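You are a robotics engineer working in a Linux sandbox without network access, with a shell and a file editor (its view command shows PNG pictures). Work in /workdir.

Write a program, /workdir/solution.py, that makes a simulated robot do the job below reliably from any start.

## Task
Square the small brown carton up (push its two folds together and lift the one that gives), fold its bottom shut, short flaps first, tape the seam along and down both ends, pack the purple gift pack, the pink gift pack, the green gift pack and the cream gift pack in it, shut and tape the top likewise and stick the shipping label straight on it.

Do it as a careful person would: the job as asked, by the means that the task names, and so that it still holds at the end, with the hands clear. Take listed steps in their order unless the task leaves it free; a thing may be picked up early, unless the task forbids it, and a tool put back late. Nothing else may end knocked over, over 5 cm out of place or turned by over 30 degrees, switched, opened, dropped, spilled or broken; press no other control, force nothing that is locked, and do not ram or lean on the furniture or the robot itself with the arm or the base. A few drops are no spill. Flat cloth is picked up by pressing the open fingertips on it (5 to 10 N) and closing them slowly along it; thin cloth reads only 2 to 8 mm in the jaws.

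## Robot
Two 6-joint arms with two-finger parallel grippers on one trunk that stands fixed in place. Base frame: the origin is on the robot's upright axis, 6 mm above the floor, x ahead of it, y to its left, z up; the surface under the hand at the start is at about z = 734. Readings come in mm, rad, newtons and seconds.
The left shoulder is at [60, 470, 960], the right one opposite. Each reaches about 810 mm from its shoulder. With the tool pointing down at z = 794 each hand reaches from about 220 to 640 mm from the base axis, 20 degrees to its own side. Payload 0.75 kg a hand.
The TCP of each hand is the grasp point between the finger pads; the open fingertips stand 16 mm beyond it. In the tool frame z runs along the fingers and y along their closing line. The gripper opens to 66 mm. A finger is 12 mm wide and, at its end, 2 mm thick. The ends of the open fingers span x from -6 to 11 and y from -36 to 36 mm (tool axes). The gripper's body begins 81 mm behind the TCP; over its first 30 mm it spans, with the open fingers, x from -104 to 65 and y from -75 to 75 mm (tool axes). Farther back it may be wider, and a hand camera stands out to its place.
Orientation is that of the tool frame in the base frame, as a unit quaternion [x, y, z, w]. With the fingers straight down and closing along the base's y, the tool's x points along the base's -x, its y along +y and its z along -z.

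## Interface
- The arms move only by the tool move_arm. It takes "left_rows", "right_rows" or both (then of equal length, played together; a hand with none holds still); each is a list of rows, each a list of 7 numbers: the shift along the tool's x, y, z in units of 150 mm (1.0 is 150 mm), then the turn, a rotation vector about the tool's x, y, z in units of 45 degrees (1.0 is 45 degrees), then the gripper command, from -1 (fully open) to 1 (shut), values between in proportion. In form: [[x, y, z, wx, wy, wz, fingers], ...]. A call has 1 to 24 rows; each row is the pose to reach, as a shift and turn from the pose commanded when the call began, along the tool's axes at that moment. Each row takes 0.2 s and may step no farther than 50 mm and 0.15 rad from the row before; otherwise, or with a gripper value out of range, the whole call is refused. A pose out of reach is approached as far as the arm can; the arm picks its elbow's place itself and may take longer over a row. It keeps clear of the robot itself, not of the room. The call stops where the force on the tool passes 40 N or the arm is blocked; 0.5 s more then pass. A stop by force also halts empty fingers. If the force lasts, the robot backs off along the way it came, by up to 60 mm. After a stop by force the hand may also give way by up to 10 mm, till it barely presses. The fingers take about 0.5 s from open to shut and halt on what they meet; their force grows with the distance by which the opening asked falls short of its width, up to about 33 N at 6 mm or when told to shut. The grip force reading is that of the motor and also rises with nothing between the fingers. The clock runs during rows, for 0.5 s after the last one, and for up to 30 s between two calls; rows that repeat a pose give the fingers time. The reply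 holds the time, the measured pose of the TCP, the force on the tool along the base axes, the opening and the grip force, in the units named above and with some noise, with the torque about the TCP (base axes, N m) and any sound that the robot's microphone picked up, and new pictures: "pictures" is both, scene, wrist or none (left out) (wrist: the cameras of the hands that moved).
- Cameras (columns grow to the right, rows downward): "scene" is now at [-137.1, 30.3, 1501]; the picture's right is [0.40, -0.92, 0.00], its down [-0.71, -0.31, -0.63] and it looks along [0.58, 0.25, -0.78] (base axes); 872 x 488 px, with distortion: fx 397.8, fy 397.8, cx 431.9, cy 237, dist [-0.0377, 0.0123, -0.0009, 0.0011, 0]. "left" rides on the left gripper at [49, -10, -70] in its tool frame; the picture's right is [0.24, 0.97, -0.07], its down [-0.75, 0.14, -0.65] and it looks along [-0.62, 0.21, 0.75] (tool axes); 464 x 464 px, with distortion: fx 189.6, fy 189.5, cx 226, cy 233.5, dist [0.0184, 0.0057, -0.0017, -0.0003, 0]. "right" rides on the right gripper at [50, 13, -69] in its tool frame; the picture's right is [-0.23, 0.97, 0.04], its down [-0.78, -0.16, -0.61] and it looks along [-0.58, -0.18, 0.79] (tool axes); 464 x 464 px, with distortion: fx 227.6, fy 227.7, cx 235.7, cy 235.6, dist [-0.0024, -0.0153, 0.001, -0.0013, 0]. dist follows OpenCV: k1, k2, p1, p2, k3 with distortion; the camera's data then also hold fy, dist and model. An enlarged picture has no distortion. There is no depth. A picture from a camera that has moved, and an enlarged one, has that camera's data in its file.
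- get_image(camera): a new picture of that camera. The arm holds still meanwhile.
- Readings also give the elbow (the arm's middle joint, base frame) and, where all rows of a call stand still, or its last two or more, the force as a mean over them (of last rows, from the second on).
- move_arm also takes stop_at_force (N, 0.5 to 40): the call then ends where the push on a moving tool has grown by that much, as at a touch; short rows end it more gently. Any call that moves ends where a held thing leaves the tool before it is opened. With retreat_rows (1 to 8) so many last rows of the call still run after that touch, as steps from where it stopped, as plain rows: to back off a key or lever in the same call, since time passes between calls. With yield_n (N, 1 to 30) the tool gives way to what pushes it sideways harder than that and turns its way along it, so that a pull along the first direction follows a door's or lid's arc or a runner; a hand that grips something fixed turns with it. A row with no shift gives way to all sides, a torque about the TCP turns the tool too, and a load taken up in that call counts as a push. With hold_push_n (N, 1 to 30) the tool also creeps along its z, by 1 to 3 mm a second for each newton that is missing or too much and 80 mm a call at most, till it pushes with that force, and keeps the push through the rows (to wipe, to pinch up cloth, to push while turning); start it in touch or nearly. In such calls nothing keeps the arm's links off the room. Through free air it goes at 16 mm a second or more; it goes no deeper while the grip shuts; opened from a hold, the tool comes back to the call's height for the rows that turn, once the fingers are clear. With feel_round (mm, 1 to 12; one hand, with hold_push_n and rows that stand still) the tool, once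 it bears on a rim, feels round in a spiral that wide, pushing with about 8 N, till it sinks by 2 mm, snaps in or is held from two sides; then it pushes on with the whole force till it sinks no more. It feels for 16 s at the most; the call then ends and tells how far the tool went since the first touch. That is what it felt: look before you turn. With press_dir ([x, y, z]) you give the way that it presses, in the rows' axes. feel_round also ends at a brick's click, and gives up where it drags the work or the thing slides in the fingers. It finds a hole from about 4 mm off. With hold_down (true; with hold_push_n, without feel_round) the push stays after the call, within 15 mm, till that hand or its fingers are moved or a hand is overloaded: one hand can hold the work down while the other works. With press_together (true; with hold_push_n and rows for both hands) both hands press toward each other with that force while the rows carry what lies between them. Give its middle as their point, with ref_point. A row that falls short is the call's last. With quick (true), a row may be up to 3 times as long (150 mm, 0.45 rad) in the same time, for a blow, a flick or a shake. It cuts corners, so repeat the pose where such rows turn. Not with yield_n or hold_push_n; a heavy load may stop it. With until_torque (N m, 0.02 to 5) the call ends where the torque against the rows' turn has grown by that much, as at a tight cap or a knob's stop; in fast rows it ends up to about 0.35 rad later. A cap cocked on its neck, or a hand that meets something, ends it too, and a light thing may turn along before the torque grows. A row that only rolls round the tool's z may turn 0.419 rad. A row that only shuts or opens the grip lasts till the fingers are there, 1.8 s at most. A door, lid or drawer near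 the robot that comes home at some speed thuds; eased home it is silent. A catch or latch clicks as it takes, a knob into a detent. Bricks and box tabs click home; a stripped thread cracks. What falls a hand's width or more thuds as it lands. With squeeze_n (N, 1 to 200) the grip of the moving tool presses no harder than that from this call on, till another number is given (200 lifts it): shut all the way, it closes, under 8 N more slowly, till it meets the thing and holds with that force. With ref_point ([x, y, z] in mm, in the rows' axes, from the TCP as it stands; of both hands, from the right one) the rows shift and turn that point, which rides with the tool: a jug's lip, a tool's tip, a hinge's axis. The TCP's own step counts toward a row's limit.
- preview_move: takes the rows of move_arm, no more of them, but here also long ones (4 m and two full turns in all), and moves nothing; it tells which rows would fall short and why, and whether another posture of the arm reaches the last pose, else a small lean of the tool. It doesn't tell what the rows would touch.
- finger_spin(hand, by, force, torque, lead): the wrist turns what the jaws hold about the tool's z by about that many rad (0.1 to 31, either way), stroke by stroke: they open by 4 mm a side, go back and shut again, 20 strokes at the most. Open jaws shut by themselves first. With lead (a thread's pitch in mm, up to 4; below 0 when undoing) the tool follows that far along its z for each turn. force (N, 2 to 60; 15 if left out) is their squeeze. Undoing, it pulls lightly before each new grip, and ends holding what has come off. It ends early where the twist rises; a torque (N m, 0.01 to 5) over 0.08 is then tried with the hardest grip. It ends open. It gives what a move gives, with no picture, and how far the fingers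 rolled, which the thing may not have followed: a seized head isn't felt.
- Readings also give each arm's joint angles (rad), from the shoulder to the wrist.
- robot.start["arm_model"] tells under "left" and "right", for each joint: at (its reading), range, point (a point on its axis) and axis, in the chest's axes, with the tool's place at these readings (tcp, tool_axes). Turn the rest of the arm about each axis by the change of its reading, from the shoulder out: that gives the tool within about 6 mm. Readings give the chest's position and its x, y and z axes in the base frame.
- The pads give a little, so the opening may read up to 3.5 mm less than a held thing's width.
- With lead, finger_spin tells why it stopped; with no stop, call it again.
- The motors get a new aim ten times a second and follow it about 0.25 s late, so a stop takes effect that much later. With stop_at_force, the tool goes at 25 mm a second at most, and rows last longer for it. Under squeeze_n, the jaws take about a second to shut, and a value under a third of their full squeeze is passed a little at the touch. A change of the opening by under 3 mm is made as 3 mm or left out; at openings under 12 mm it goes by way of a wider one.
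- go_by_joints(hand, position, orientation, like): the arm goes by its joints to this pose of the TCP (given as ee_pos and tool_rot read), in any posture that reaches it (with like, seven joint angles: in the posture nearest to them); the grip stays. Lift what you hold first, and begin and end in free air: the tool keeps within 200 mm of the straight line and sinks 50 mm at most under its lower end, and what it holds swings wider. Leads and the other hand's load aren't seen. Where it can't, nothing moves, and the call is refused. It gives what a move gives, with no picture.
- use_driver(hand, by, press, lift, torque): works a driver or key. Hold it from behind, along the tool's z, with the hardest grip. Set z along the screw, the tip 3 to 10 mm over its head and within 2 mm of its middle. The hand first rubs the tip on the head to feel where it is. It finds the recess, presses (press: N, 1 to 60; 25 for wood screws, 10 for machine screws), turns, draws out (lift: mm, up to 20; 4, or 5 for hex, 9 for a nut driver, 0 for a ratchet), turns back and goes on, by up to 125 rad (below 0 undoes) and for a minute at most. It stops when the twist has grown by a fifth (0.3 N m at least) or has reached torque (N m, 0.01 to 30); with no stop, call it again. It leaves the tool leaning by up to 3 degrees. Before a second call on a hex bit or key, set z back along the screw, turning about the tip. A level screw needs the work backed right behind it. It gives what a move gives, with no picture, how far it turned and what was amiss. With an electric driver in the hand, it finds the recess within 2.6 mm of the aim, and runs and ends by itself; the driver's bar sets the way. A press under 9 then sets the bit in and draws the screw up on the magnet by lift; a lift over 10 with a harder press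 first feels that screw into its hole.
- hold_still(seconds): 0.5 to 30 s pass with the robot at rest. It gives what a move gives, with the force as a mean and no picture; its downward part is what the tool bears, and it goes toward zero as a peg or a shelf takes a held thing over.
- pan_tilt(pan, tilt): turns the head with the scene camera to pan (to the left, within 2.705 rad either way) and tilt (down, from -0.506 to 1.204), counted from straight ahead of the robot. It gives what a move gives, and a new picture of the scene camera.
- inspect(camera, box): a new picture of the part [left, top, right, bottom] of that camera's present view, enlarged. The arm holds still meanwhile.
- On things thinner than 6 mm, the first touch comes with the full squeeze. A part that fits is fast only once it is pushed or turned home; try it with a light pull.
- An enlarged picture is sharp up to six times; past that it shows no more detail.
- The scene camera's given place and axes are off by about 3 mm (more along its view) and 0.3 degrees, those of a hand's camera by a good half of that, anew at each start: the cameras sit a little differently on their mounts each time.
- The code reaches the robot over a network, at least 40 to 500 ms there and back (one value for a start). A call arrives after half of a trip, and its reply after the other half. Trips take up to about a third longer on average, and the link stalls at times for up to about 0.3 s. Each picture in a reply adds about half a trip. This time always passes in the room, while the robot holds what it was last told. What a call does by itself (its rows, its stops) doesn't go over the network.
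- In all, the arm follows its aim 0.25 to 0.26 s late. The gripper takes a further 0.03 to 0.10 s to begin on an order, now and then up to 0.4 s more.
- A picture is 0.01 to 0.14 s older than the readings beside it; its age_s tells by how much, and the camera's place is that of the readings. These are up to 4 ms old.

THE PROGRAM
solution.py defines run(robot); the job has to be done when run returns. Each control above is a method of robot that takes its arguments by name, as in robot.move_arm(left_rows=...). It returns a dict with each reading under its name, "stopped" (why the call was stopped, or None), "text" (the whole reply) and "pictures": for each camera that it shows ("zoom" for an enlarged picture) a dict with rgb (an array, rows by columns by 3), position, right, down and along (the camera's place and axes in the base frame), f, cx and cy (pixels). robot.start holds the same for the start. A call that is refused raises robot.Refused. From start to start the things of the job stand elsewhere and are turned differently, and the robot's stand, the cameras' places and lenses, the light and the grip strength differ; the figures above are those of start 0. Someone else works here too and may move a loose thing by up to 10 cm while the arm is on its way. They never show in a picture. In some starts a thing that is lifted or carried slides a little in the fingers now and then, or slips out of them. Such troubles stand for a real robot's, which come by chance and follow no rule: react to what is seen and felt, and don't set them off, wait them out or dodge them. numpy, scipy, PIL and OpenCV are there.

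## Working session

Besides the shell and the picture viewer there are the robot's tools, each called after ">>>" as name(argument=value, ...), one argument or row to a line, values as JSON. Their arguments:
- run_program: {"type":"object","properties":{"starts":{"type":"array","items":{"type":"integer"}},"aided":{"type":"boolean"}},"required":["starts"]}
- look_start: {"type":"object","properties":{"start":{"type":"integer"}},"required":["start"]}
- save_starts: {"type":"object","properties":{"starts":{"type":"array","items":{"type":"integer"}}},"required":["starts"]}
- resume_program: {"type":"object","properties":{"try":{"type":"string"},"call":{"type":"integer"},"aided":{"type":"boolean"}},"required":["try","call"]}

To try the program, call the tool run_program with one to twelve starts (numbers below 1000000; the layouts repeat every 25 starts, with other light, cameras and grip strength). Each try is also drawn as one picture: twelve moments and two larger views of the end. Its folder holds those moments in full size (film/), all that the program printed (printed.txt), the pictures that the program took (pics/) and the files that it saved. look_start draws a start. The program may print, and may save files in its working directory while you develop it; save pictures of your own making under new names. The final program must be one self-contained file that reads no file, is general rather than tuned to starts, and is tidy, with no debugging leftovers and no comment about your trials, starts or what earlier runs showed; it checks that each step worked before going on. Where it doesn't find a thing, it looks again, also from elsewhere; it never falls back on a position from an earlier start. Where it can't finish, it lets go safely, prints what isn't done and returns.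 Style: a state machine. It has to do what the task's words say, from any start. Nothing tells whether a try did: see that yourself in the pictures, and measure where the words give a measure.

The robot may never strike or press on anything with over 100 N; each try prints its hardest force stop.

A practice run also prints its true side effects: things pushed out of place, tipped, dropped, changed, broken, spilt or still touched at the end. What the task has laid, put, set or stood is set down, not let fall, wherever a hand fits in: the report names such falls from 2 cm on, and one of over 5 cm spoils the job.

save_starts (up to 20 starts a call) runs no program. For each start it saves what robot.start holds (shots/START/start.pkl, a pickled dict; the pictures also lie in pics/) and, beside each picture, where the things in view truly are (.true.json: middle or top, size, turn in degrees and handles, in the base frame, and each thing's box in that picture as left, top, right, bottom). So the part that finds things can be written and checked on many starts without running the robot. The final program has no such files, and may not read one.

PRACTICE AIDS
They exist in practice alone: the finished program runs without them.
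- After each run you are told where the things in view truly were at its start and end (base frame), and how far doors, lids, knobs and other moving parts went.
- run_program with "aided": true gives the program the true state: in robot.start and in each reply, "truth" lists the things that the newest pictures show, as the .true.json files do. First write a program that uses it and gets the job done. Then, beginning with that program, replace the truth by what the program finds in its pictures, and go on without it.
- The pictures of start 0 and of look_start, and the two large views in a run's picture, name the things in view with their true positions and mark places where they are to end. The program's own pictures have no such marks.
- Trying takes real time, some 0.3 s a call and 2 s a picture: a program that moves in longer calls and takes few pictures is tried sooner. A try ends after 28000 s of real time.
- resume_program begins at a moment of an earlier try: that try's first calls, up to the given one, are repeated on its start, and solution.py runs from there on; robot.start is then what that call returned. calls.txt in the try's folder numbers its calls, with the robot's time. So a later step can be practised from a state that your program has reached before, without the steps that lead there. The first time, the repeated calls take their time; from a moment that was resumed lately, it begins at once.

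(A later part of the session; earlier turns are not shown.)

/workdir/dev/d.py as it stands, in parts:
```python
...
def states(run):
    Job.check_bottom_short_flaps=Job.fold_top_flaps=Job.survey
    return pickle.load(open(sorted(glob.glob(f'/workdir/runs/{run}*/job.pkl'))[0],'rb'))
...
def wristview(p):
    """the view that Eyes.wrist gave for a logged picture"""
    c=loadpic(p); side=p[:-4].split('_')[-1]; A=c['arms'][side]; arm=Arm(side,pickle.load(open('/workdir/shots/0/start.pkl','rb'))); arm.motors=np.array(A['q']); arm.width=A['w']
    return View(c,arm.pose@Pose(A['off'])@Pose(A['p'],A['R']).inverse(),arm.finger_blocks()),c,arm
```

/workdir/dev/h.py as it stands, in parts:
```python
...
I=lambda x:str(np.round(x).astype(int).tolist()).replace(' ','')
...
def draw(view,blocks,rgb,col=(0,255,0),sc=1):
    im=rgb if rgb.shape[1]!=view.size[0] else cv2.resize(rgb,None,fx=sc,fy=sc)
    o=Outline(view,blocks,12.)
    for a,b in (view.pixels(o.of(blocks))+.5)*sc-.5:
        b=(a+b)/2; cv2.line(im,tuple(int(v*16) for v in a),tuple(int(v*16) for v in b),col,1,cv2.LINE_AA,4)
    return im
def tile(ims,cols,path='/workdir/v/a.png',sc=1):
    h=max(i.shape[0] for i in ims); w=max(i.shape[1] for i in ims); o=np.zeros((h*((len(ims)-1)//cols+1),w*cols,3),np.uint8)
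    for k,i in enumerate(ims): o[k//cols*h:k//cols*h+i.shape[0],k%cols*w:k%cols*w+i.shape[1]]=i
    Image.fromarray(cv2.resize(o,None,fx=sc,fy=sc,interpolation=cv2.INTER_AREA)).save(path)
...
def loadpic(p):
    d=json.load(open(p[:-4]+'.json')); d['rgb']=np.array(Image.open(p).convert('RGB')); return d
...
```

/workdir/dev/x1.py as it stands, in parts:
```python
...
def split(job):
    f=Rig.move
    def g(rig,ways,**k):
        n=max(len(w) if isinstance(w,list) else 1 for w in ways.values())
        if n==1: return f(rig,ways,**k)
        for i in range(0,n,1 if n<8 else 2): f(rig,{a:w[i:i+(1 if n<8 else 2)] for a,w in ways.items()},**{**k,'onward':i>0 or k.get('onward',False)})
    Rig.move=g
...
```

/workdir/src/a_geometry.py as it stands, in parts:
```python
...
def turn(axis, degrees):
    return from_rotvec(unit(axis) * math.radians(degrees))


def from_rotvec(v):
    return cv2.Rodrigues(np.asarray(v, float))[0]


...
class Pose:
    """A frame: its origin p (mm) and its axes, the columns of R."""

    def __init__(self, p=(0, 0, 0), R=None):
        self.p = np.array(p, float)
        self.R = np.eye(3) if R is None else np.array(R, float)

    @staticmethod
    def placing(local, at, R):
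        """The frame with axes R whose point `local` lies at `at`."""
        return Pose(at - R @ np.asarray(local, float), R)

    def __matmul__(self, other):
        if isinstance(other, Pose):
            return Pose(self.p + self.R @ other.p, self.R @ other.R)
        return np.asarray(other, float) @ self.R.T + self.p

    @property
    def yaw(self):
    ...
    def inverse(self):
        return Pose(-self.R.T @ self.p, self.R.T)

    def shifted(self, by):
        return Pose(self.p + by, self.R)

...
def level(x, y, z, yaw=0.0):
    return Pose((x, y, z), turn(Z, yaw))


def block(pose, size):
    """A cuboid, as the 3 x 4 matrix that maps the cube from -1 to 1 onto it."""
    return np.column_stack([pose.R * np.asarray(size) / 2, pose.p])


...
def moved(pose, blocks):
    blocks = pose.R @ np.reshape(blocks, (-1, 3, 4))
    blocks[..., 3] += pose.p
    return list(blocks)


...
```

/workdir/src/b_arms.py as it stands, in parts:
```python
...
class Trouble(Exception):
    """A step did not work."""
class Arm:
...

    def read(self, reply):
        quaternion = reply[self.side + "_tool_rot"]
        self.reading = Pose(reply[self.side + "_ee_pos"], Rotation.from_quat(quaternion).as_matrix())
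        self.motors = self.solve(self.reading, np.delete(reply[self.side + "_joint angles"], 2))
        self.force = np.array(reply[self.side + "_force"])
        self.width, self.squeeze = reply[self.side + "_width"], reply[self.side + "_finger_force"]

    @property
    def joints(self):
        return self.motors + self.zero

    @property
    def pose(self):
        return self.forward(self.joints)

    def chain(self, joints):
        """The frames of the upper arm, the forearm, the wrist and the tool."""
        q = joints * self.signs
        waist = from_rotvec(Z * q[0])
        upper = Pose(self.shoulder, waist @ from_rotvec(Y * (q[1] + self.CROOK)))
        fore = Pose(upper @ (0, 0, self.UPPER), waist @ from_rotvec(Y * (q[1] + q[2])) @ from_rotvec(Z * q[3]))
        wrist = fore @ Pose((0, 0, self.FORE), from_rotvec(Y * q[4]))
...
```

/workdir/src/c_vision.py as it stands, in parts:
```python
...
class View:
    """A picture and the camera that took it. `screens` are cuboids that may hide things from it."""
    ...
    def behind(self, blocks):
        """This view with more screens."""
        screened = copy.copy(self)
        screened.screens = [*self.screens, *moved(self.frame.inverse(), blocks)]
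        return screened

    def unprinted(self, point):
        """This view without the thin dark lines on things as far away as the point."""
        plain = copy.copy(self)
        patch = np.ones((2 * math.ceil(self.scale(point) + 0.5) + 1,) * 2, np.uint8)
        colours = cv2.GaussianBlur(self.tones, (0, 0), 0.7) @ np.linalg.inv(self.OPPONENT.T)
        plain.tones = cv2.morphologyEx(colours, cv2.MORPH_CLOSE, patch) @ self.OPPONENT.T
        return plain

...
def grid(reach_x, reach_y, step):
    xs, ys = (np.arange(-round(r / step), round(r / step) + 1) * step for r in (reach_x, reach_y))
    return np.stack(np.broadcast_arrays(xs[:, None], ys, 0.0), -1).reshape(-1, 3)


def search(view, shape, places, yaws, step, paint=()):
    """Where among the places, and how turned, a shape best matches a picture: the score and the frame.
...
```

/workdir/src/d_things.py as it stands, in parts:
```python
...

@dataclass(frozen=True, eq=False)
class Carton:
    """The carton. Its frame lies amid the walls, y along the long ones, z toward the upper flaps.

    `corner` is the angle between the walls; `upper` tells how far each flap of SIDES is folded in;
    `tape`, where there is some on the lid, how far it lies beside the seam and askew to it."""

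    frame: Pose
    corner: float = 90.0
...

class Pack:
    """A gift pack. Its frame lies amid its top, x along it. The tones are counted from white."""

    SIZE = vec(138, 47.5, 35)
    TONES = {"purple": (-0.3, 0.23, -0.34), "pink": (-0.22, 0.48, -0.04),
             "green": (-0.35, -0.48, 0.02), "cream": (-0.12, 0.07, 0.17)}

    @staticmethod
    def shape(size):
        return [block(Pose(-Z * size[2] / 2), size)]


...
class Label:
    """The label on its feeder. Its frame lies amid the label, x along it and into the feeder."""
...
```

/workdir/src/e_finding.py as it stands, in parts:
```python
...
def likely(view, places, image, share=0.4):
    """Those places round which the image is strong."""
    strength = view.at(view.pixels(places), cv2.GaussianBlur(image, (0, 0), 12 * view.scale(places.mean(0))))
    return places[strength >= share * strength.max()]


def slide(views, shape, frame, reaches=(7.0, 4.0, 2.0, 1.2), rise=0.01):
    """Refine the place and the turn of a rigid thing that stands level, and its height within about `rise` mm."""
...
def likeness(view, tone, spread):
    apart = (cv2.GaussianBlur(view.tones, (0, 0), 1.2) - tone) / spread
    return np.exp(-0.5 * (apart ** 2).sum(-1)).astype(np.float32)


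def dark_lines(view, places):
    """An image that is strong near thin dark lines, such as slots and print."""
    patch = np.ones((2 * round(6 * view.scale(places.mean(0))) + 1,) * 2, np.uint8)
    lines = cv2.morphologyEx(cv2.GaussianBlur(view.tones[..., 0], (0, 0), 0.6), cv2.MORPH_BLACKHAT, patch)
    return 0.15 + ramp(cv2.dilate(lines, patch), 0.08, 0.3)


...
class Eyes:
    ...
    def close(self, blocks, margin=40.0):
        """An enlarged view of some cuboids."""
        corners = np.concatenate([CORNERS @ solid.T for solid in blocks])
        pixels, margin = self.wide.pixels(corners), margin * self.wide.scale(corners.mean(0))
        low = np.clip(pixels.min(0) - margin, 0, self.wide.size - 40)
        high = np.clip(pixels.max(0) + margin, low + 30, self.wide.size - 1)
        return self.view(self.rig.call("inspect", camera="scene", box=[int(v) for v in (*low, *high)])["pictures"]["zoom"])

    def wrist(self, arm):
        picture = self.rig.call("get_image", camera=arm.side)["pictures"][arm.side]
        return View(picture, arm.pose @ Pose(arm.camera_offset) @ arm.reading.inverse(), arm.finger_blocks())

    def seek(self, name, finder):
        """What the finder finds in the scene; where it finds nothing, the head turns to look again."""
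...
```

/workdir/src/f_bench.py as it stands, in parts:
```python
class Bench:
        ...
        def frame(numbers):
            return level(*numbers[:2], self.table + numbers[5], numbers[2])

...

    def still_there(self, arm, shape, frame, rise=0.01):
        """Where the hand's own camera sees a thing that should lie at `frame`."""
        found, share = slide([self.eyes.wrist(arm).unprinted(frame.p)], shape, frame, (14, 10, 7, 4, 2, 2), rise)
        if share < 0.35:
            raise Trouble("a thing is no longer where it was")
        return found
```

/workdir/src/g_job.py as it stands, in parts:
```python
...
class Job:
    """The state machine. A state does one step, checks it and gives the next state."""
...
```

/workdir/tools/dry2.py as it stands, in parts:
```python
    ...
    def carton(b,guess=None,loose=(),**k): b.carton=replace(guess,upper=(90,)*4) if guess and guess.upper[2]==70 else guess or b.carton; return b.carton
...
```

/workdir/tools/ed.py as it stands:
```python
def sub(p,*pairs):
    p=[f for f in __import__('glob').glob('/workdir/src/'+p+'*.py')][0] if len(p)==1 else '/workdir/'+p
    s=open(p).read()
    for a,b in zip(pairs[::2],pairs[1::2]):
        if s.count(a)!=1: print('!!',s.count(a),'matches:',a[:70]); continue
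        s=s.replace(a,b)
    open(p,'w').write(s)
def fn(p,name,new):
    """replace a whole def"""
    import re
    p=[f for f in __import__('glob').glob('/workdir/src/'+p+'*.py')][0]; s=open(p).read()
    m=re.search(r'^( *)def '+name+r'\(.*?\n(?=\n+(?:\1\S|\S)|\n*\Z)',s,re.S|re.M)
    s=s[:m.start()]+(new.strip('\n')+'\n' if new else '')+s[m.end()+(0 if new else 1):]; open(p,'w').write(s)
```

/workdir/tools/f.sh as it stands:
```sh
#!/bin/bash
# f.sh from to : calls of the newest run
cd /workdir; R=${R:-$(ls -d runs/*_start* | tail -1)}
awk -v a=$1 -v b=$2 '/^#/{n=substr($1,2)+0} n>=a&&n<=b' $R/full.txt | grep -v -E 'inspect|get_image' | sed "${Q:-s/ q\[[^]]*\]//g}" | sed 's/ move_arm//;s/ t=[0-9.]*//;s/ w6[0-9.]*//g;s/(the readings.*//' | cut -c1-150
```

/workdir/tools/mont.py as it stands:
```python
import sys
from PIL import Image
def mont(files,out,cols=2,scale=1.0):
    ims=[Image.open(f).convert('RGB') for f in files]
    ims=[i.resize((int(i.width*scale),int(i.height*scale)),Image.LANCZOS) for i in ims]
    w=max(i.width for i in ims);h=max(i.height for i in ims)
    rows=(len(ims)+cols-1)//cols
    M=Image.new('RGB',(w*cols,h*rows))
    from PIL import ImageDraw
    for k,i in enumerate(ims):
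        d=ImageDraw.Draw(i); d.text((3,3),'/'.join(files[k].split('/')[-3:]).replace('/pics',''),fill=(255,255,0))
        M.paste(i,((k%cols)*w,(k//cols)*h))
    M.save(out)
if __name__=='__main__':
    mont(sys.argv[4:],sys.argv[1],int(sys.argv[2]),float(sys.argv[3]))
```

>>> resume_program(
  try="123_start17",
  call=584,
)

```text
start 17: the program ran to its end; ended at 1186 s after 3 calls; force stops 0; side effects: the hand isn't clear of order label; picture: runs/124_start17/film.png
truly, at the start (base frame, mm): purple gift pack middle [583.0, 94.0, 760.0], turned -70.0 degrees; small brown carton inside top [329.0, 90.0, 830.0], turned -96.0 degrees; pink gift pack middle [375.0, 318.0, 760.0], turned 69.0 degrees; green gift pack middle [561.0, 289.0, 760.0], turned -74.0 degrees; cream gift pack middle [454.0, 310.0, 760.0], turned -102.0 degrees; shipping label middle [578.0, -245.0, 817.0], turned -96.0 degrees; small brown carton back wall middle [355.0, -84.0, 753.0], turned to 178.0 degrees (shut 90.0, open 0.0); small brown carton back bottom flap middle [261.0, -74.0, 753.0], turned to 0.0 degrees (shut 90.0, open 0.0); small brown carton back top flap middle [448.0, -95.0, 753.0], turned to 0.0 degrees (shut 90.0, open 0.0); small brown carton left wall middle [378.0, 120.0, 750.0], turned to 2.0 degrees (shut 90.0, open 0.0); small brown carton left bottom flap middle [288.0, 130.0, 750.0], turned to 0.0 degrees (shut 90.0, open 0.0); small brown carton front bottom flap middle [280.0, 95.0, 743.0], turned to 0.0 degrees (shut 90.0, open 0.0); small brown carton front top flap middle [467.0, 74.0, 743.0], turned to 0.0 degrees (shut 90.0, open 0.0); small brown carton left top flap middle [467.0, 110.0, 750.0], turned to 0.0 degrees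 (shut 90.0, open 0.0); red tape gun middle [354.0, -381.0, 770.0], turned 37.0 degrees; label feeder middle [604.0, -248.0, 779.0], turned -96.0 degrees
truly, at the end (base frame, mm): small brown carton middle [385.0, -5.0, 794.0], turned -178.0 degrees; purple gift pack middle [319.0, 78.0, 767.0], turned 92.0 degrees; small brown carton inside top [382.0, 82.0, 749.0], turned -178.0 degrees; pink gift pack middle [380.0, 87.0, 764.0], turned 91.0 degrees; green gift pack middle [308.0, 82.0, 805.0], turned -87.0 degrees; cream gift pack middle [372.0, 89.0, 801.0], turned -90.0 degrees; shipping label middle [578.0, -245.0, 817.0], turned -96.0 degrees; label feeder middle [604.0, -248.0, 779.0], turned -96.0 degrees; red tape gun middle [355.0, -376.0, 770.0], turned 40.0 degrees; roll of parcel tape middle [750.0, -310.0, 764.0], turned -69.0 degrees; bundle of greyboard middle [691.0, -495.0, 768.0], turned -101.0 degrees; small brown carton front top flap middle [383.0, 38.0, 844.0], turned to 90.1 degrees (shut 90.0, open 0.0); small brown carton front bottom flap middle [383.0, 38.0, 743.0], turned to 90.0 degrees (shut 90.0, open 0.0); small brown carton left wall middle [503.0, 86.0, 794.0], turned to 89.4 degrees (shut 90.0, open 0.0); small brown carton left top flap middle [460.0, 84.0, 841.0], turned to 89.9 degrees (shut 90.0, open 0.0); small brown carton left bottom flap middle [460.0, 84.0, 747.0], turned to 89.7 degrees (shut 90.0, open 0.0)
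truly, parts that move: small brown carton back wall turns from 90 (shut) to 0 (open) degrees: 178 at the start, 47.1 to 178 on the way, 90.6 at the end; small brown carton back bottom flap turns from 90 (shut) to 0 (open) degrees: 0 at the start, -1 to 90 on the way, 90 at the end; small brown carton back top flap turns from 90 (shut) to 0 (open) degrees: 0 at the start, -48.8 to 90 on the way, 90 at the end; small brown carton left wall turns from 90 (shut) to 0 (open) degrees: 2 at the start, 2 to 132.9 on the way, 89.4 at the end; small brown carton left bottom flap turns from 90 (shut) to 0 (open) degrees: 0 at the start, -2.6 to 160.8 on the way, 89.7 at the end; small brown carton front bottom flap turns from 90 (shut) to 0 (open) degrees: 0 at the start, 0 to 90.3 on the way, 90 at the end; small brown carton front top flap turns from 90 (shut) to 0 (open) degrees: 0 at the start, -48.2 to 90.3 on the way, 90.1 at the end; small brown carton left top flap turns from 90 (shut) to 0 (open) degrees: 0 at the start, 0 to 160.8 on the way, 89.9 at the end
```

```bash
cd /workdir; ls runs/124_start17; python3 tools/mont.py v/a.png 3 0.9 runs/124_start17/a.png runs/124_start17/b.png runs/124_start17/c.png
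```

```text
a.png
b.png
c.png
calls.txt
film
film.png
pics
printed.txt
solution.py
```

View /workdir/v/a.png

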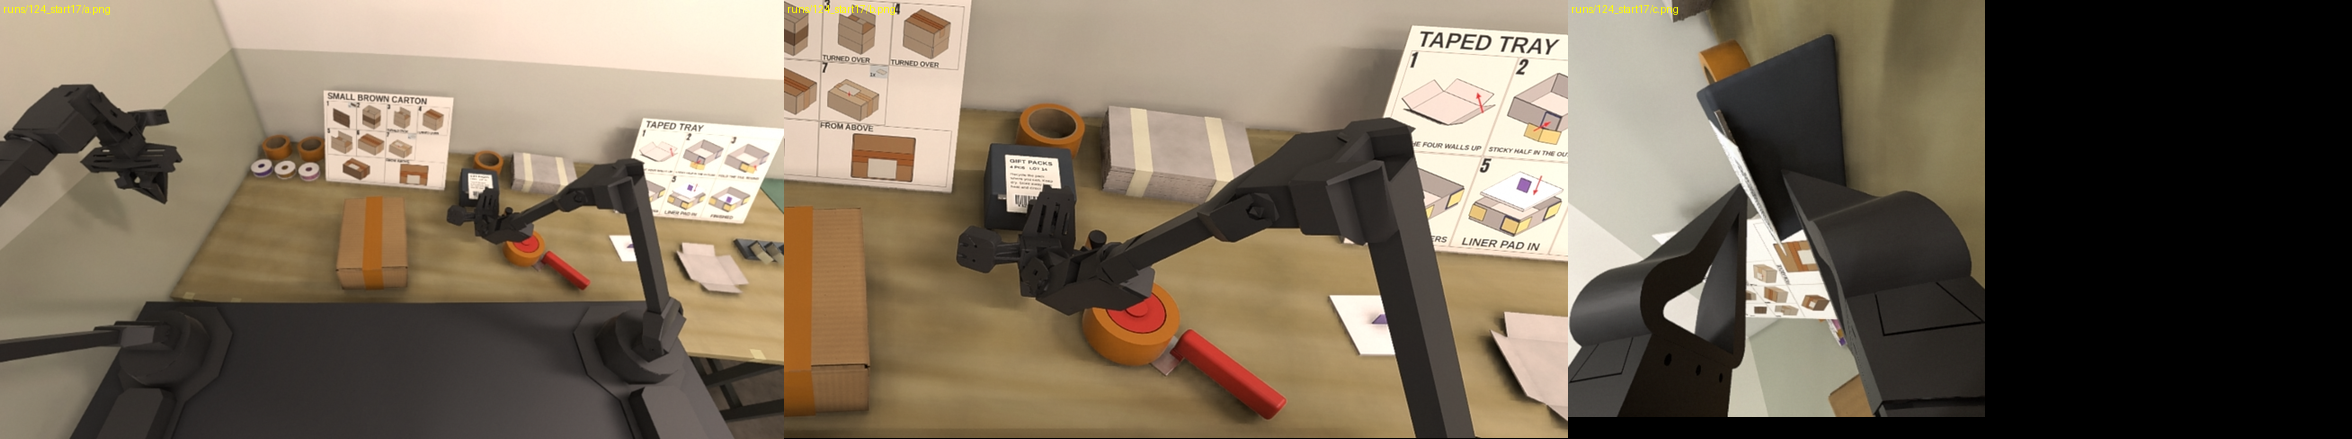

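```bash
cd /workdir && R=runs/123_start29 tools/f.sh 59 68; grep -n -E "pack_size|Pack\.|\.packs|pack_blocks|pack_in|see_pack" src/*.py tools/dry2.py dev/d.py | cut -c1-170; cat > /tmp/ps.py <<'E'
import sys; sys.path.insert(0,'/workdir/dev')
from d import *
import re
for R in sorted(glob.glob('/workdir/runs/12[13]_start*')):
    print(R[14:],re.findall(r'#\d+p(0\.\d+)',open(R+'/out.txt').read())[:4],end='; ')
E
python3 /tmp/ps.py
```

```text
#59 L748 l p[515,161,829] F[-7,4,0] s0
#61 L750 l p[522,161,778] F[2,0,3] s0
#62 L751 l p[521,161,775] F[-2,1,5] w45.8 s13
#63 L755 l p[504,172,831] F[9,-5,-4] w45.4 s12
#64 L54 r p[282,-467,1084] F[1,0,-4] s0
#65 L800 l p[466,420,920] F[1,-1,2] w45.4 s12
#66 L800 l p[403,480,827] F[1,0,1] w45.4 s12
#67 L800 l p[404,482,776] F[1,0,4] w45.4 s12
#68 L54 l p[405,482,776] F[0,-1,3] s0
src/e_finding.py:54:    return search(view, Pack.shape(size), likely(view, places, suits, 0.2), range(-90, 90, 9), 6, paint)
src/f_bench.py:12:        self.packs, self.pack_size = {}, Pack.SIZE
src/f_bench.py:14:    def pack_blocks(self, but=None):
src/f_bench.py:15:        return [solid for colour, top in self.packs.items() if colour != but for solid in moved(top, Pack.shape(self.pack_size))]
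src/f_bench.py:19:        blocks = [Rig.PLATFORM, self.SIDE_WALL, *self.pack_blocks(but=pack), *(self.carton.blocks() if pack else [])]
src/f_bench.py:38:        self.pack_size = np.median([self.see_pack(colour) for colour in Pack.TONES], axis=0)
src/f_bench.py:86:    def pack_in(self, view, colour):
src/f_bench.py:88:        places = grid(290, 420, 6) + (490, 230, self.table + self.pack_size[2])
src/f_bench.py:89:        score, top = find_pack(view.behind(self.carton.blocks()), self.white + Pack.TONES[colour], self.pack_size, places)
src/f_bench.py:94:        close = self.eyes.close(moved(top, Pack.shape(self.pack_size))).behind(self.carton.blocks()).unprinted(top.p)
src/f_bench.py:95:        numbers, share = fit([close], lambda n: moved(frame(n), Pack.shape(n[3:] - 2 * Z)),
src/f_bench.py:96:                             (*top.p[:2], top.yaw, *self.pack_size), (15, 15, 10, 5, 2, 2), (10, 7, 4, 2, 1.2))
src/f_bench.py:99:    def see_pack(self, colour):
src/f_bench.py:100:        self.packs[colour], size = self.eyes.seek(f"{colour} gift pack", lambda view: self.pack_in(view, colour))
src/g_job.py:156:        things = [*bench.carton.blocks(), *bench.pack_blocks(), *moved(bench.gun, Gun.SHAPE),
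src/g_job.py:174:        for colour, top in sorted(bench.packs.items(), key=lambda pack: pack[1].p[1]):
src/g_job.py:175:            pack = moved(top, Pack.shape(bench.pack_size))
src/g_job.py:184:        top = bench.packs[colour]
src/g_job.py:186:        room = np.concatenate([lattice(Pack.shape(bench.pack_size * (1.2, 3, 1))), way[-1] @ self.left.points(66)])
src/g_job.py:188:        bench.packs[colour] = there = bench.roomiest(liked, [liked.shifted(by) for by in grid(140, 70, 10)], room, colour)
src/g_job.py:191:        bench.see_pack(colour)
src/g_job.py:192:        if bench.packs[colour].gap(there)[0] > 30:
src/g_job.py:702:        return self.pack_gift if self.bench.packs else self.fold_top_short_flaps
src/g_job.py:706:        bench, left, height = self.bench, self.left, self.bench.pack_size[2]
src/g_job.py:724:        shape, top = Pack.shape(bench.pack_size), bench.packs[colour]
src/g_job.py:731:        by = bench.roomiest(frames[0], frames, lattice(Pack.shape(bench.pack_size * (1, 1.6, 1))), colour).p - top.p
src/g_job.py:739:        bench.see_pack(colour)
src/g_job.py:744:        shape, width = Pack.shape(bench.pack_size), bench.pack_size[1]
src/g_job.py:745:        bench.see_pack(colour)
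src/g_job.py:748:        rig.begin(left, self.pack_grasp(bench.packs[colour])[1])
src/g_job.py:749:        grip, self.way_back = self.pack_grasp(bench.still_there(left, shape, bench.packs[colour]))
src/g_job.py:761:        colour = next(c for c in self.SLOTS if c in bench.packs)
src/g_job.py:763:        _, width, height = bench.pack_size
src/g_job.py:764:        shape = Pack.shape(bench.pack_size)
src/g_job.py:791:        if share < 0.3 and bench.pack_in(self.eyes.scene(), colour):
src/g_job.py:793:        del bench.packs[colour]
src/g_job.py:795:        return self.pack_gift if bench.packs else self.fold_top_short_flaps
tools/dry2.py:23:                    a.motors=q; a.width=max({'stand_carton':8,'take_gun':22,'put_gun_back':22,'lay_tape':22+2*(abs((job.bench.carton.seam.inverse()@a.com
tools/dry2.py:24:                    b=job.bench; obs={'plat':[Rig.PLATFORM],'pack':b.pack_blocks() if 'pack' not in name else [],'gun':moved(b.gun,Gun.BULK) if b.gun and
tools/dry2.py:39:    def pack(b,c): t=T[c+' gift pack']; b.packs[c]=b.packs.get(c) or level(*t['centre'][:2],z+t['size'][2],t['yaw']); return t['size']
tools/dry2.py:42:    Bench.see_flat_carton,Bench.see_lying_carton,Bench.see_carton,Bench.see_pack,Bench.see_gun,Bench.see_label=flat,lying,carton,pack,gun,label
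121_start29 ['0.39', '0.35', '0.38', '0.25']; 121_start32 ['0.31', '0.39', '0.52', '0.37']; 121_start34 ['0.40', '0.46', '0.51', '0.45']; 121_start35 ['0.45', '0.50', '0.38', '0.46']; 121_start36 ['0.38', '0.38', '0.38', '0.37']; 121_start50 ['0.39', '0.27', '0.35', '0.31']; 121_start51 ['0.39', '0.43', '0.50', '0.37']; 121_start52 ['0.24', '0.15', '0.25', '0.41']; 123_start12 ['0.45', '0.49', '0.46', '0.40']; 123_start13 ['0.33', '0.30', '0.40', '0.41']; 123_start14 ['0.23', '0.38', '0.31', '0.34']; 123_start15 ['0.48', '0.48', '0.38', '0.43']; 123_start16 ['0.50', '0.47', '0.51', '0.44']; 123_start17 ['0.31', '0.41', '0.35', '0.38']; 123_start29 ['0.39', '0.35', '0.38', '0.25']; 
```

```bash
cd /workdir && cat tools/dry2.py; grep -n "def loadpic" -A6 dev/h.py; grep -n "def draw" -A12 dev/h.py; grep -n "def tile" -A8 dev/h.py
```

```text
"""kinematic dry run of the whole job on saved layouts, with perception replaced by expectations"""
import sys,tempfile; sys.path.insert(0,'/workdir/dev'); from d import *
def dry(start):
    st=pickle.load(open(f'/workdir/shots/{start}/start.pkl','rb')); T={}
    for f in glob.glob(f'/workdir/runs/*_start{start}/my/00*scene.json')[-1:]: T.update(json.load(open(f)).get('truth',{}))
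    for j in (0,25,50):
        for f in glob.glob(f'/workdir/shots/{start%25+j}/pics/*.true.json'): T.update({t['name']:t for t in json.load(open(f))['things']})
    T.setdefault('red tape gun',dict(centre=[450,-420,0],yaw=0)); z=T['small brown carton']['foot_top_z'][0]; out=[]; worst={}
    class Fake:
        Refused=KeyError; start=st; n=0
        def __init__(s): s.a={k:Arm(k,st) for k in('left','right')}
        def rep(s):
            s.n+=1; r=dict(stopped=None,text='time_s',pictures={k:st['pictures'].get(k,st['pictures']['scene']) for k in('scene','zoom','left','right')})
            for k,a in s.a.items(): r.update({k+'_ee_pos':a.command.p,k+'_tool_rot':Rotation.from_matrix(a.command.R).as_quat(),k+'_joint angles':np.insert(a.motors,2,0),k+'_force':[0,30 if k=='left' else -30,19] if getattr(job.state,'__name__','')!='open_carton' else [0,-12 if (job.bench.base.inverse()@(a.forward(a.motors+getattr(job,k).zero)@TIP))[1]>-280 else -5,19],k+'_width':a.width,k+'_finger_force':float(os.environ.get('GRIP',23))})
            return r
        def move_arm(s,**k):
            name=getattr(job.state,'__name__','')
            for n,a in s.a.items():
                c=a.command; real=getattr(job,n)
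                for row in k.get(n+'_rows',[]):
                    a.command=c@Pose(np.array(row[:3])*150,from_rotvec(np.array(row[3:6])*math.pi/4)); q=a.solve(a.command,a.motors)
                    if min((q-a.LOW).min(),(a.HIGH-q).min())<0 or np.abs(q-a.motors).max()>1.2: worst[name,n[0],'limit']=I(np.degrees(q))
                    a.motors=q; a.width=max({'stand_carton':8,'take_gun':22,'put_gun_back':22,'lay_tape':22+2*(abs((job.bench.carton.seam.inverse()@a.command@job.gun_grip.inverse()@Gun.ROLLER)[0])<109 if name=='lay_tape' else 0),'pack_gift':job.bench.pack_size[1],'clear_packs':job.bench.pack_size[1],'square_carton':3,'turn_carton':3,'spread_flaps':3}.get(name,0),33-33*row[6])
                    b=job.bench; obs={'plat':[Rig.PLATFORM],'pack':b.pack_blocks() if 'pack' not in name else [],'gun':moved(b.gun,Gun.BULK) if b.gun and 'gun' not in name else [],'feed':moved(b.label,Label.FEEDER) if b.label else [],'carton':b.carton.blocks() if name in('take_gun','put_gun_back','take_label','check_tape') and n=='right' or name=='pack_gift' and a.command.gap(b.carton.frame)[0]>100 else []}
                    P=a.command@real.points(a.width)
                    if real.load and a.command.p[2]>z+75: worst['gz',name[:3],'']=max(round(abs(a.command.R[2,2]),2),worst.get(('gz',name[:3],''),0))
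                    for o,bl in obs.items():
                        d=distances(P,bl).min() if bl else 99
                        if d<8: o+=str([x.lineno for x in traceback.extract_stack() if x.name==name][:1]); worst[name,n[0],o]=min(round(d),worst.get((name,n[0],o),99))
                    if 'stop_at_force' in k and (a.forward(a.motors+real.zero)@TIP)[2]<z: r=s.rep(); r['stopped']="in row 5 row's line"; return r
            r=s.rep(); r['text']='heard: rip' if name=='lay_tape' else ''; return r
        def go_by_joints(s,hand,position,orientation,like=None):
            worst[getattr(job.state,'__name__',''),hand[0],'swing']=''; a=s.a[hand]; a.command=Pose(position,Rotation.from_quat(orientation).as_matrix()); a.motors=a.solve(a.command,np.delete(like,2)); return s.rep()
        def __getattr__(s,n): return lambda **k:s.rep()
    Arm.droop=lambda s,q:(np.zeros(6),np.zeros(6))
    def flat(b,measure_table=0): t=T['small brown carton']; b.base=T.get('moved') or level(*t['centre'][:2],z,t['yaw']+90); b.table=z; b.carton=Carton.lying(b.base,2)
    def lying(b): b.carton=Carton.lying(b.base,20)
    def carton(b,guess=None,loose=(),**k): b.carton=replace(guess,upper=(90,)*4) if guess and guess.upper[2]==70 else guess or b.carton; return b.carton
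    def pack(b,c): t=T[c+' gift pack']; b.packs[c]=b.packs.get(c) or level(*t['centre'][:2],z+t['size'][2],t['yaw']); return t['size']
    def gun(b): t=T['red tape gun']; b.gun=level(*t['centre'][:2],z+29,t['yaw'])@Pose((37,10,0))
    def label(b): t=T['shipping label']; b.label=level(*t['centre'],t['yaw']+90)
    Bench.see_flat_carton,Bench.see_lying_carton,Bench.see_carton,Bench.see_pack,Bench.see_gun,Bench.see_label=flat,lying,carton,pack,gun,label
    h.find_carton=lambda v,g,*a:(g,len(g.tape)+3*bool(g.lower)); h.find_band=lambda *a:(0,1); h.label_stands_out=lambda *a:0; h.find_stuck_label=lambda v,p:(p,1); h.find_tape=lambda v,f,p:np.ones((3,2),bool); View.unprinted=lambda v,p:v; h.slide=lambda v,s,f,*a:(f,1); h.find_held=lambda v,s,f,*a:(f,1); h.calibrate=lambda *a:({},np.zeros(3),1); h.camera_offset=lambda *a:np.zeros(3)
    exec(os.environ.get('DRY',''),globals(),locals())
    if os.path.exists('/workdir/tools/drymore.py'): exec(open('/workdir/tools/drymore.py').read(),globals(),locals())
    f=Fake(); job=Job(f); job.TRIES=1; job.run()
    print(start,f.n,*[f'{a}/{b}/{c}:{v}' for (a,b,c),v in worst.items()],flush=True)
for k in sys.argv[1:] or range(12): dry(int(k))
85:def loadpic(p):
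86-    d=json.load(open(p[:-4]+'.json')); d['rgb']=np.array(Image.open(p).convert('RGB')); return d
87-def pview(p,arm=None):
88-    c=loadpic(p); v=View(c)
89-    if arm is not None:
90-        A=c['arms'][arm.side]; v.frame=arm.forward(np.array(A['q']))@Pose(A['p'],A['R']).inverse()@v.frame
91-    return v,c['rgb']
67:def draw(view,blocks,rgb,col=(0,255,0),sc=1):
68-    im=rgb if rgb.shape[1]!=view.size[0] else cv2.resize(rgb,None,fx=sc,fy=sc)
69-    o=Outline(view,blocks,12.)
70-    for a,b in (view.pixels(o.of(blocks))+.5)*sc-.5:
71-        b=(a+b)/2; cv2.line(im,tuple(int(v*16) for v in a),tuple(int(v*16) for v in b),col,1,cv2.LINE_AA,4)
72-    return im
73-def tile(ims,cols,path='/workdir/v/a.png',sc=1):
74-    h=max(i.shape[0] for i in ims); w=max(i.shape[1] for i in ims); o=np.zeros((h*((len(ims)-1)//cols+1),w*cols,3),np.uint8)
75-    for k,i in enumerate(ims): o[k//cols*h:k//cols*h+i.shape[0],k%cols*w:k%cols*w+i.shape[1]]=i
76-    Image.fromarray(cv2.resize(o,None,fx=sc,fy=sc,interpolation=cv2.INTER_AREA)).save(path)
77-def truegun(t,near=None):
78-    c=vec(*t['centre']); h=vec(*t['handles'][0]); best=None
79-    for R0 in ([near.R] if near else [turn(Z,t['yaw'])@turn(Y,a)@turn(X,t['tilt']) for a in(0,30,60)]):
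73:def tile(ims,cols,path='/workdir/v/a.png',sc=1):
74-    h=max(i.shape[0] for i in ims); w=max(i.shape[1] for i in ims); o=np.zeros((h*((len(ims)-1)//cols+1),w*cols,3),np.uint8)
75-    for k,i in enumerate(ims): o[k//cols*h:k//cols*h+i.shape[0],k%cols*w:k%cols*w+i.shape[1]]=i
76-    Image.fromarray(cv2.resize(o,None,fx=sc,fy=sc,interpolation=cv2.INTER_AREA)).save(path)
77-def truegun(t,near=None):
78-    c=vec(*t['centre']); h=vec(*t['handles'][0]); best=None
79-    for R0 in ([near.R] if near else [turn(Z,t['yaw'])@turn(Y,a)@turn(X,t['tilt']) for a in(0,30,60)]):
80-        def res(v):
81-            R=from_rotvec(v)@R0; return np.r_[R@vec(-94,-18,-1)+c-h,wrapped(heading(R[:,0])-t['yaw'])*np.hypot(*R[:2,0])*2,(math.degrees(math.acos(np.clip(R[2,2],-1,1)))-t['tilt'])*2]
```

```bash
cd /workdir && grep -h -E '^@[0-9]+ pack_gift' runs/1[012]*_start*/out.txt | grep -o -E '#[0-9]+S0\.[0-9]+.*#[0-9]+H' | grep -o -E '^#[0-9]+S0\.[0-9]+' | sed 's/.*S//' | sort | uniq -c | tr '\n' ' ' | sed 's/  */ /g'; echo; cat > /tmp/w.py <<'E'
import sys; sys.path.insert(0,'/workdir/dev')
from d import *
S=states('121_start29'); job=pickle.loads(S[41]); b=job.bench
v,c,arm=wristview('/workdir/runs/121_start29/my/060_left.png')
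top=b.packs['green'].shifted(job.eyes.shift); sh=Pack.shape(b.pack_size); u=v.unprinted(top.p)
f0,s0=slide([u],sh,top,(14,10,7,4,2,2))
best=max((slide([u],sh,top.shifted(by),(14,10,7,4,2,2)) for by in grid(20,60,20)),key=lambda r:r[1])
print(I(top.p),I(f0.p),s0,I(best[0].p),best[1])
im=draw(v,moved(f0,sh),c['rgb'],sc=2); im=draw(v,moved(best[0],sh),im,(255,0,0),sc=2); tile([im],1,sc=0.7)
E
python3 /tmp/w.py
```

```text
 1 0.46 1 0.49 1 0.52 1 0.56 1 0.60 2 0.63 1 0.67 2 0.74 1 0.75 11 0.76 9 0.77 11 0.78 21 0.79 13 0.80 12 0.81 6 0.82 3 0.83 3 0.84 7 0.85 1 0.86 
[514,175,779] [529,181,779] 0.55664694 [524,207,779] 0.7727908
```

View /workdir/v/a.png

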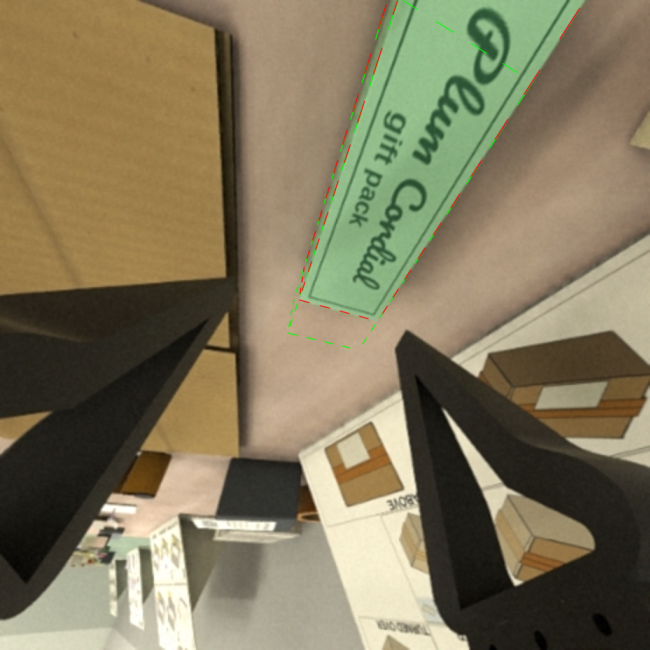

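```bash
cd /workdir && cat > tools/still.py <<'E'
import sys; sys.path.insert(0,'/workdir/dev')
from d import *
from multiprocessing import Pool
def one(R):
    out=[]
    try: S=states(R.split('/')[-1])
    except Exception: return out
    ks=sorted(S)
    for k,k2 in zip(ks,ks[1:]):
        try: job=pickle.loads(S[k])
        except Exception: continue
        b=job.bench; name=getattr(job.state,'__name__','')
        if name=='pack_gift': c=next(c for c in Job.SLOTS if c in b.packs); fr=b.packs[c]; sh=[block(Pose(-Z*b.pack_size[2]/2),b.pack_size)]; rise=.01; fr=getattr(fr,'top',fr)
        elif name=='take_gun' and b.gun: fr,sh,rise,c=b.gun,Gun.SHAPE,.01,''
        elif name=='take_label': fr,sh,rise,c=b.label,[*Label.EDGE,Label.FEEDER],3,''
        else: continue
        P=[p for p in sorted(glob.glob(R+'/my/*t.png')) if k<int(p.split('/')[-1].split('_')[0])<=k2]
        if not P: continue
        v=wristview(P[0])[0].unprinted(fr.p)
        f0,s0=slide([v],sh,fr,(14,10,7,4,2,2),rise)
        f,s=max((slide([v],sh,fr@Pose(by),(14,10,7,4,2,2),rise) for by in grid(40,20,20)),key=lambda r:r[1])
        out.append((name,round(s0,2),round(s,2),I((fr.inverse()@f0).p),I((fr.inverse()@f).p),round((fr.inverse()@f).yaw),c,P[0][14:]))
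    return out
with Pool(2) as p: A=sum(p.map(one,[R for R in sorted(glob.glob('/workdir/runs/1*_start*')) if int(R[14:17]) in(104,106,115,116,121,123)]),[])
for n in('pack_gift','take_gun','take_label'):
    a=sorted(x for x in A if x[0]==n); d=np.array([np.linalg.norm(eval(x[3])) for x in a]); print(n,len(a),'shift pct',np.percentile(d,[50,90,100]),'share',np.percentile([100*x[1] for x in a],[10,50,90]))
    for i,x in enumerate(a):
        if i<(9 if n[0]=='p' else 3) or x[2]-x[1]>.04 or d[i]>16: print('  ',*x[1:])
E
OMP_NUM_THREADS=1 python3 tools/still.py
```

```text
pack_gift 112 shift pct [ 4.   9.3 14. ] share [58.5 79.  83. ]
   0.05 0.38 [1,4,0] [-12,31,0] 0 green 121_start52/my/359_left.png
   0.2 0.68 [-10,3,0] [53,24,0] 0 purple 121_start51/my/281_left.png
   0.28 0.31 [1,1,0] [-21,1,0] 1 green 121_start52/my/349_left.png
   0.29 0.48 [0,-5,0] [1,-16,0] 0 purple 123_start14/my/331_left.png
   0.29 0.76 [1,3,0] [52,23,0] 0 purple 121_start51/my/292_left.png
   0.31 0.34 [-2,-4,0] [40,1,0] 7 purple 106_start29/my/331_left.png
   0.34 0.51 [1,-1,0] [-34,-17,0] 0 purple 123_start14/my/321_left.png
   0.49 0.49 [-10,-2,0] [-10,-2,0] 2 green 106_start30/my/331_left.png
   0.52 0.79 [6,-2,0] [-29,-1,0] 1 cream 123_start13/my/347_left.png
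   0.54 0.6 [10,3,0] [10,3,0] 1 cream 106_start30/my/353_left.png
   0.54 0.69 [-2,-11,0] [33,-14,0] -5 cream 123_start29/my/409_left.png
   0.58 0.8 [1,1,0] [-21,3,0] -5 purple 104_start4/my/324_left.png
   0.63 0.67 [-14,-1,0] [-51,13,0] -3 pink 106_start28/my/311_left.png
   0.75 0.81 [-8,6,0] [-11,6,0] -1 purple 123_start15/my/310_left.png
   0.82 0.86 [0,4,0] [0,4,0] 0 purple 116_start27/my/306_left.png
take_gun 126 shift pct [ 2.8  7.2 17.5] share [83. 89. 92.]
   0.43 0.92 [1,-3,0] [17,-4,0] -1  115_start32/my/409_right.png
   0.44 0.9 [2,3,0] [18,-1,0] 0  115_start34/my/346_right.png
   0.48 0.88 [9,2,0] [25,-1,0] 0  115_start34/my/380_right.png
   0.92 0.92 [16,-5,0] [16,-5,0] -2  115_start32/my/374_right.png
   0.92 0.92 [17,-4,0] [17,-4,0] -1  115_start32/my/340_right.png
take_label 26 shift pct [4.8 7.6 9.9] share [58. 70. 83.]
   0.53 0.62 [7,-3,1] [6,-12,1] 1  123_start17/my/593_right.png
   0.55 0.69 [2,-6,-4] [0,-8,-2] -5  121_start32/my/476_right.png
   0.57 0.62 [6,-3,2] [6,-3,1] 1  123_start17/my/581_right.png
   0.63 0.68 [-1,-2,0] [-1,-3,0] -1  123_start12/my/503_right.png
   0.64 0.71 [1,-4,-2] [-3,-5,-2] -3  121_start52/my/513_right.png
```

```bash
cd /workdir && cat > /tmp/e.py <<'E'
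import sys; sys.path.insert(0,'/workdir/tools')
from ed import *
sub('d','''class Pack:
    """A gift pack. Its frame lies amid its top, x along it. The tones are counted from white."""

''','''@dataclass(frozen=True, eq=False)
class Pack:
    """A gift pack as it lies. `top` is the frame amid its upper face, x along it. The tones are counted from white."""

    top: Pose
    size: np.ndarray

''','''    @staticmethod
    def shape(size):
        return [block(Pose(-Z * size[2] / 2), size)]
''','''    @property
    def shape(self):
        return [block(Pose(-Z * self.size[2] / 2), self.size)]

    def blocks(self):
        return moved(self.top, self.shape)
''')
fn('e','find_pack','''
def find_pack(view, tone, size, places, printed):
    suits = likeness(view, tone, (0.2, 0.12, 0.08))
    around = np.array([*[(x, y, 0) for x in (-40, 0, 40) for y in (-45, 45)], (-90, 0, 0), (90, 0, 0)])
    paint = [(grid(56, 16, 16), suits), (around, 1 - suits), *[(grid(36, 4, 6), dark_lines(view, places))] * printed]
    return search(view, Pack(Pose(), size).shape, likely(view, places, suits, 0.2), range(-90, 90, 9), 6, paint)


def measure_pack(view, pack, table):
    """The true place and size of a pack that lies flat on the table, and the share of its edges found."""
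    def build(numbers):
        return Pack(level(*numbers[:2], table + numbers[5], numbers[2]), numbers[3:])

    numbers, share = fit([view], lambda n: replace(build(n), size=n[3:] - 2 * Z).blocks(),
                         (*pack.top.p[:2], pack.top.yaw, *pack.size), (15, 15, 10, 5, 2, 2), (10, 7, 4, 2, 1.2))
    return build(numbers), share


def find_tumbled_pack(view, pack, table):
    """A pack that may lie on its side, or partly or wholly on another, and the share of its edges found."""
    sight = (view.frame.p - pack.top.p) / (view.frame.p - pack.top.p)[2]

    def refined(size, raised, aside, roll):
        top = pack.top.shifted(sight * (table + size[2] + raised - pack.top.p[2])) @ Pose(aside * Y, turn(X, roll))

        def build(numbers):
            return Pack(top @ Pose(numbers[:3], from_rotvec(np.radians(numbers[3:]))), size)

        free = 1.0 if raised else 0.05
        numbers, share = fit([view], lambda n: build(n).blocks(), np.zeros(6),
                             (15, 15, 8 * free, 10 * free, 8 * free, 10), (12, 9, 7, 4, 2, 1.2))
        return build(numbers), share - 0.08 * free

    poses = [(0, 0), (35, 0), *itertools.product((17,), (-20, 0, 20))]
    return max((refined(size, raised, aside, roll) for size in (pack.size, pack.size[[0, 2, 1]])
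                for raised, roll in poses for aside in (-12, 0, 12)), key=lambda found: found[1])
''')
fn('f','pack_blocks','''
    def pack_blocks(self, but=None):
        return [solid for colour, pack in self.packs.items() if colour != but for solid in pack.blocks()]
''')
sub('f','[self.see_pack(colour) for colour in Pack.TONES]','[self.see_pack(colour).size for colour in Pack.TONES]')
fn('f','pack_in','''
    def pack_in(self, view, colour):
        """The pack as it lies on the bench, or None. Most likely it lies flat, with its print up."""
        places = grid(290, 420, 6) + (490, 230, self.table + self.pack_size[2])
        found = [(None, 0.4)]
        for printed, refine in ((True, measure_pack), (False, find_tumbled_pack)):
            score, top = find_pack(view.behind(self.carton.blocks()), self.white + Pack.TONES[colour], self.pack_size, places, printed)
            if score > 0.1:
                pack = Pack(top, self.pack_size)
                found.append(refine(self.eyes.close(pack.blocks()).behind(self.carton.blocks()).unprinted(top.p), pack, self.table))
            if found[-1][1] > 0.6:
                break
        return max(found, key=lambda f: f[1])[0]
''')
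fn('f','see_pack','''
    def see_pack(self, colour):
        self.packs[colour] = self.eyes.seek(f"{colour} gift pack", lambda view: self.pack_in(view, colour))
        return self.packs[colour]
''')
fn('f','still_there','''
    def still_there(self, arm, shape, frame, rise=0.01):
        """Where the hand's own camera sees a thing that should lie at `frame`."""
        view = self.eyes.wrist(arm).unprinted(frame.p)
        tries = [(*slide([view], shape, frame @ Pose(by), (14, 10, 7, 4, 2, 2), rise), 0.14 * by.any()) for by in grid(40, 20, 20)]
        found, share, _ = max(tries, key=lambda t: t[1] - t[2])
        if share < 0.4 or found.gap(frame)[0] > 25:
            raise Trouble("a thing is no longer where it was")
        return found
''')
E
python3 /tmp/e.py; cat > tools/packfit.py <<'E'
"""shares of the pack fits on logged scene+zoom pairs"""
import sys; sys.path.insert(0,'/workdir/dev')
from d import *
from multiprocessing import Pool
def look(R,n,c,b):
    s=loadpic(f'{R}/my/{n:03d}_scene.png'); z=loadpic(f'{R}/my/{n+1:03d}_zoom.png'); v=View(s,Pose(s['shift'])); w=View(z,Pose(z['shift']))
    places=grid(290,420,6)+(490,230,b.table+b.pack_size[2]); o=[]
    for printed,refine in((True,measure_pack),(False,find_tumbled_pack)):
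        score,top=find_pack(v.behind(b.carton.blocks()),b.white+Pack.TONES[c],b.pack_size,places,printed)
        o.append((score,*refine(w.behind(b.carton.blocks()).unprinted(top.p),Pack(top,b.pack_size),b.table)))
    return o,w,z['rgb']
def ps(p,b): return f'{I(p.top.p-Z*b.table)}{I(p.size)} tilt{math.degrees(math.acos(min(1,p.top.R[2,2]))):.0f}'
def one(R):
    S=states(R.split('/')[-1]); k=sorted(S)[2]; b=pickle.loads(S[sorted(S)[3]]).bench; b.carton=pickle.loads(S[k]).bench.carton
    return [(round(o[0][2],2),round(o[1][2],2),round(o[0][0],2),round(o[1][0],2),R[14:],c,ps(o[0][1],b),ps(o[1][1],b)) for i,c in enumerate(Pack.TONES) for o in [look(R,k+3+2*i,c,b)[0]]]
if __name__=='__main__':
    R='/workdir/runs/123_start14'; b=pickle.loads(states('123_start14')[315]).bench; ims=[]
    for n in(317,342):
        t=time.time(); o,w,rgb=look(R,n,'purple',b); print(n,[(round(a,2),ps(p,b),round(s,2)) for a,p,s in o],round(time.time()-t,1)); ims.append(draw(w,o[1][1].blocks(),rgb))
    tile(ims,2,sc=.7)
    with Pool(2) as p: A=sorted(sum(p.map(one,sorted(glob.glob('/workdir/runs/12[13]_start*'))),[]))
    print([a[0] for a in A]); print([round(a[1]-a[0],2) for a in A])
    for a in A[:5]: print(*a)
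E
OMP_NUM_THREADS=1 python3 tools/packfit.py | sed 's/np.float[0-9]*//g'
```

```text
317 [((0.32), '[437,455,37][153,52,37] tilt0', (0.84)), ((0.32), '[421,442,57][145,50,36] tilt2', (0.77))] 0.9
342 [((0.1), '[454,392,38][145,52,38] tilt0', (0.23)), ((0.38), '[433,434,50][145,36,50] tilt0', (0.66))] 0.8
[(0.59), (0.7), (0.71), (0.73), (0.75), (0.76), (0.77), (0.77), (0.78), (0.78), (0.78), (0.79), (0.79), (0.79), (0.8), (0.8), (0.8), (0.8), (0.8), (0.81), (0.81), (0.81), (0.81), (0.81), (0.82), (0.82), (0.82), (0.82), (0.83), (0.83), (0.83), (0.83), (0.83), (0.84), (0.84), (0.84), (0.84), (0.84), (0.84), (0.84), (0.84), (0.85), (0.85), (0.85), (0.85), (0.85), (0.85), (0.85), (0.85), (0.85), (0.85), (0.86), (0.86), (0.86), (0.86), (0.86), (0.86), (0.86), (0.86), (0.86)]
[(0.0), (0.03), (-0.04), (-0.02), (-0.02), (0.0), (-0.09), (-0.01), (-0.14), (-0.1), (-0.08), (-0.21), (-0.19), (-0.01), (-0.14), (-0.1), (-0.07), (-0.07), (0.0), (-0.05), (-0.04), (-0.04), (-0.03), (0.0), (-0.07), (-0.04), (-0.02), (0.02), (-0.1), (-0.08), (-0.03), (0.0), (0.0), (-0.11), (-0.08), (-0.04), (-0.03), (-0.02), (-0.01), (-0.01), (0.0), (-0.08), (-0.06), (-0.02), (-0.02), (-0.01), (-0.01), (-0.01), (-0.01), (0.0), (0.0), (-0.05), (-0.02), (-0.01), (-0.01), (-0.01), (-0.01), (-0.01), (-0.01), (-0.01)]
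0.59 0.59 0.35 0.32 123_start14 cream [296,330,34][146,50,34] tilt0 [295,329,35][145,50,35] tilt0
0.7 0.73 0.36 0.33 121_start36 cream [284,418,36][136,47,36] tilt0 [284,418,36][137,47,36] tilt0
0.71 0.67 0.37 0.35 121_start36 purple [472,468,35][137,47,35] tilt0 [472,468,36][137,47,36] tilt0
0.73 0.71 0.27 0.25 121_start52 pink [244,333,35][134,46,35] tilt0 [244,333,35][134,46,35] tilt0
0.75 0.73 0.42 0.37 121_start51 purple [365,344,32][143,49,32] tilt0 [365,344,32][143,49,32] tilt0
```

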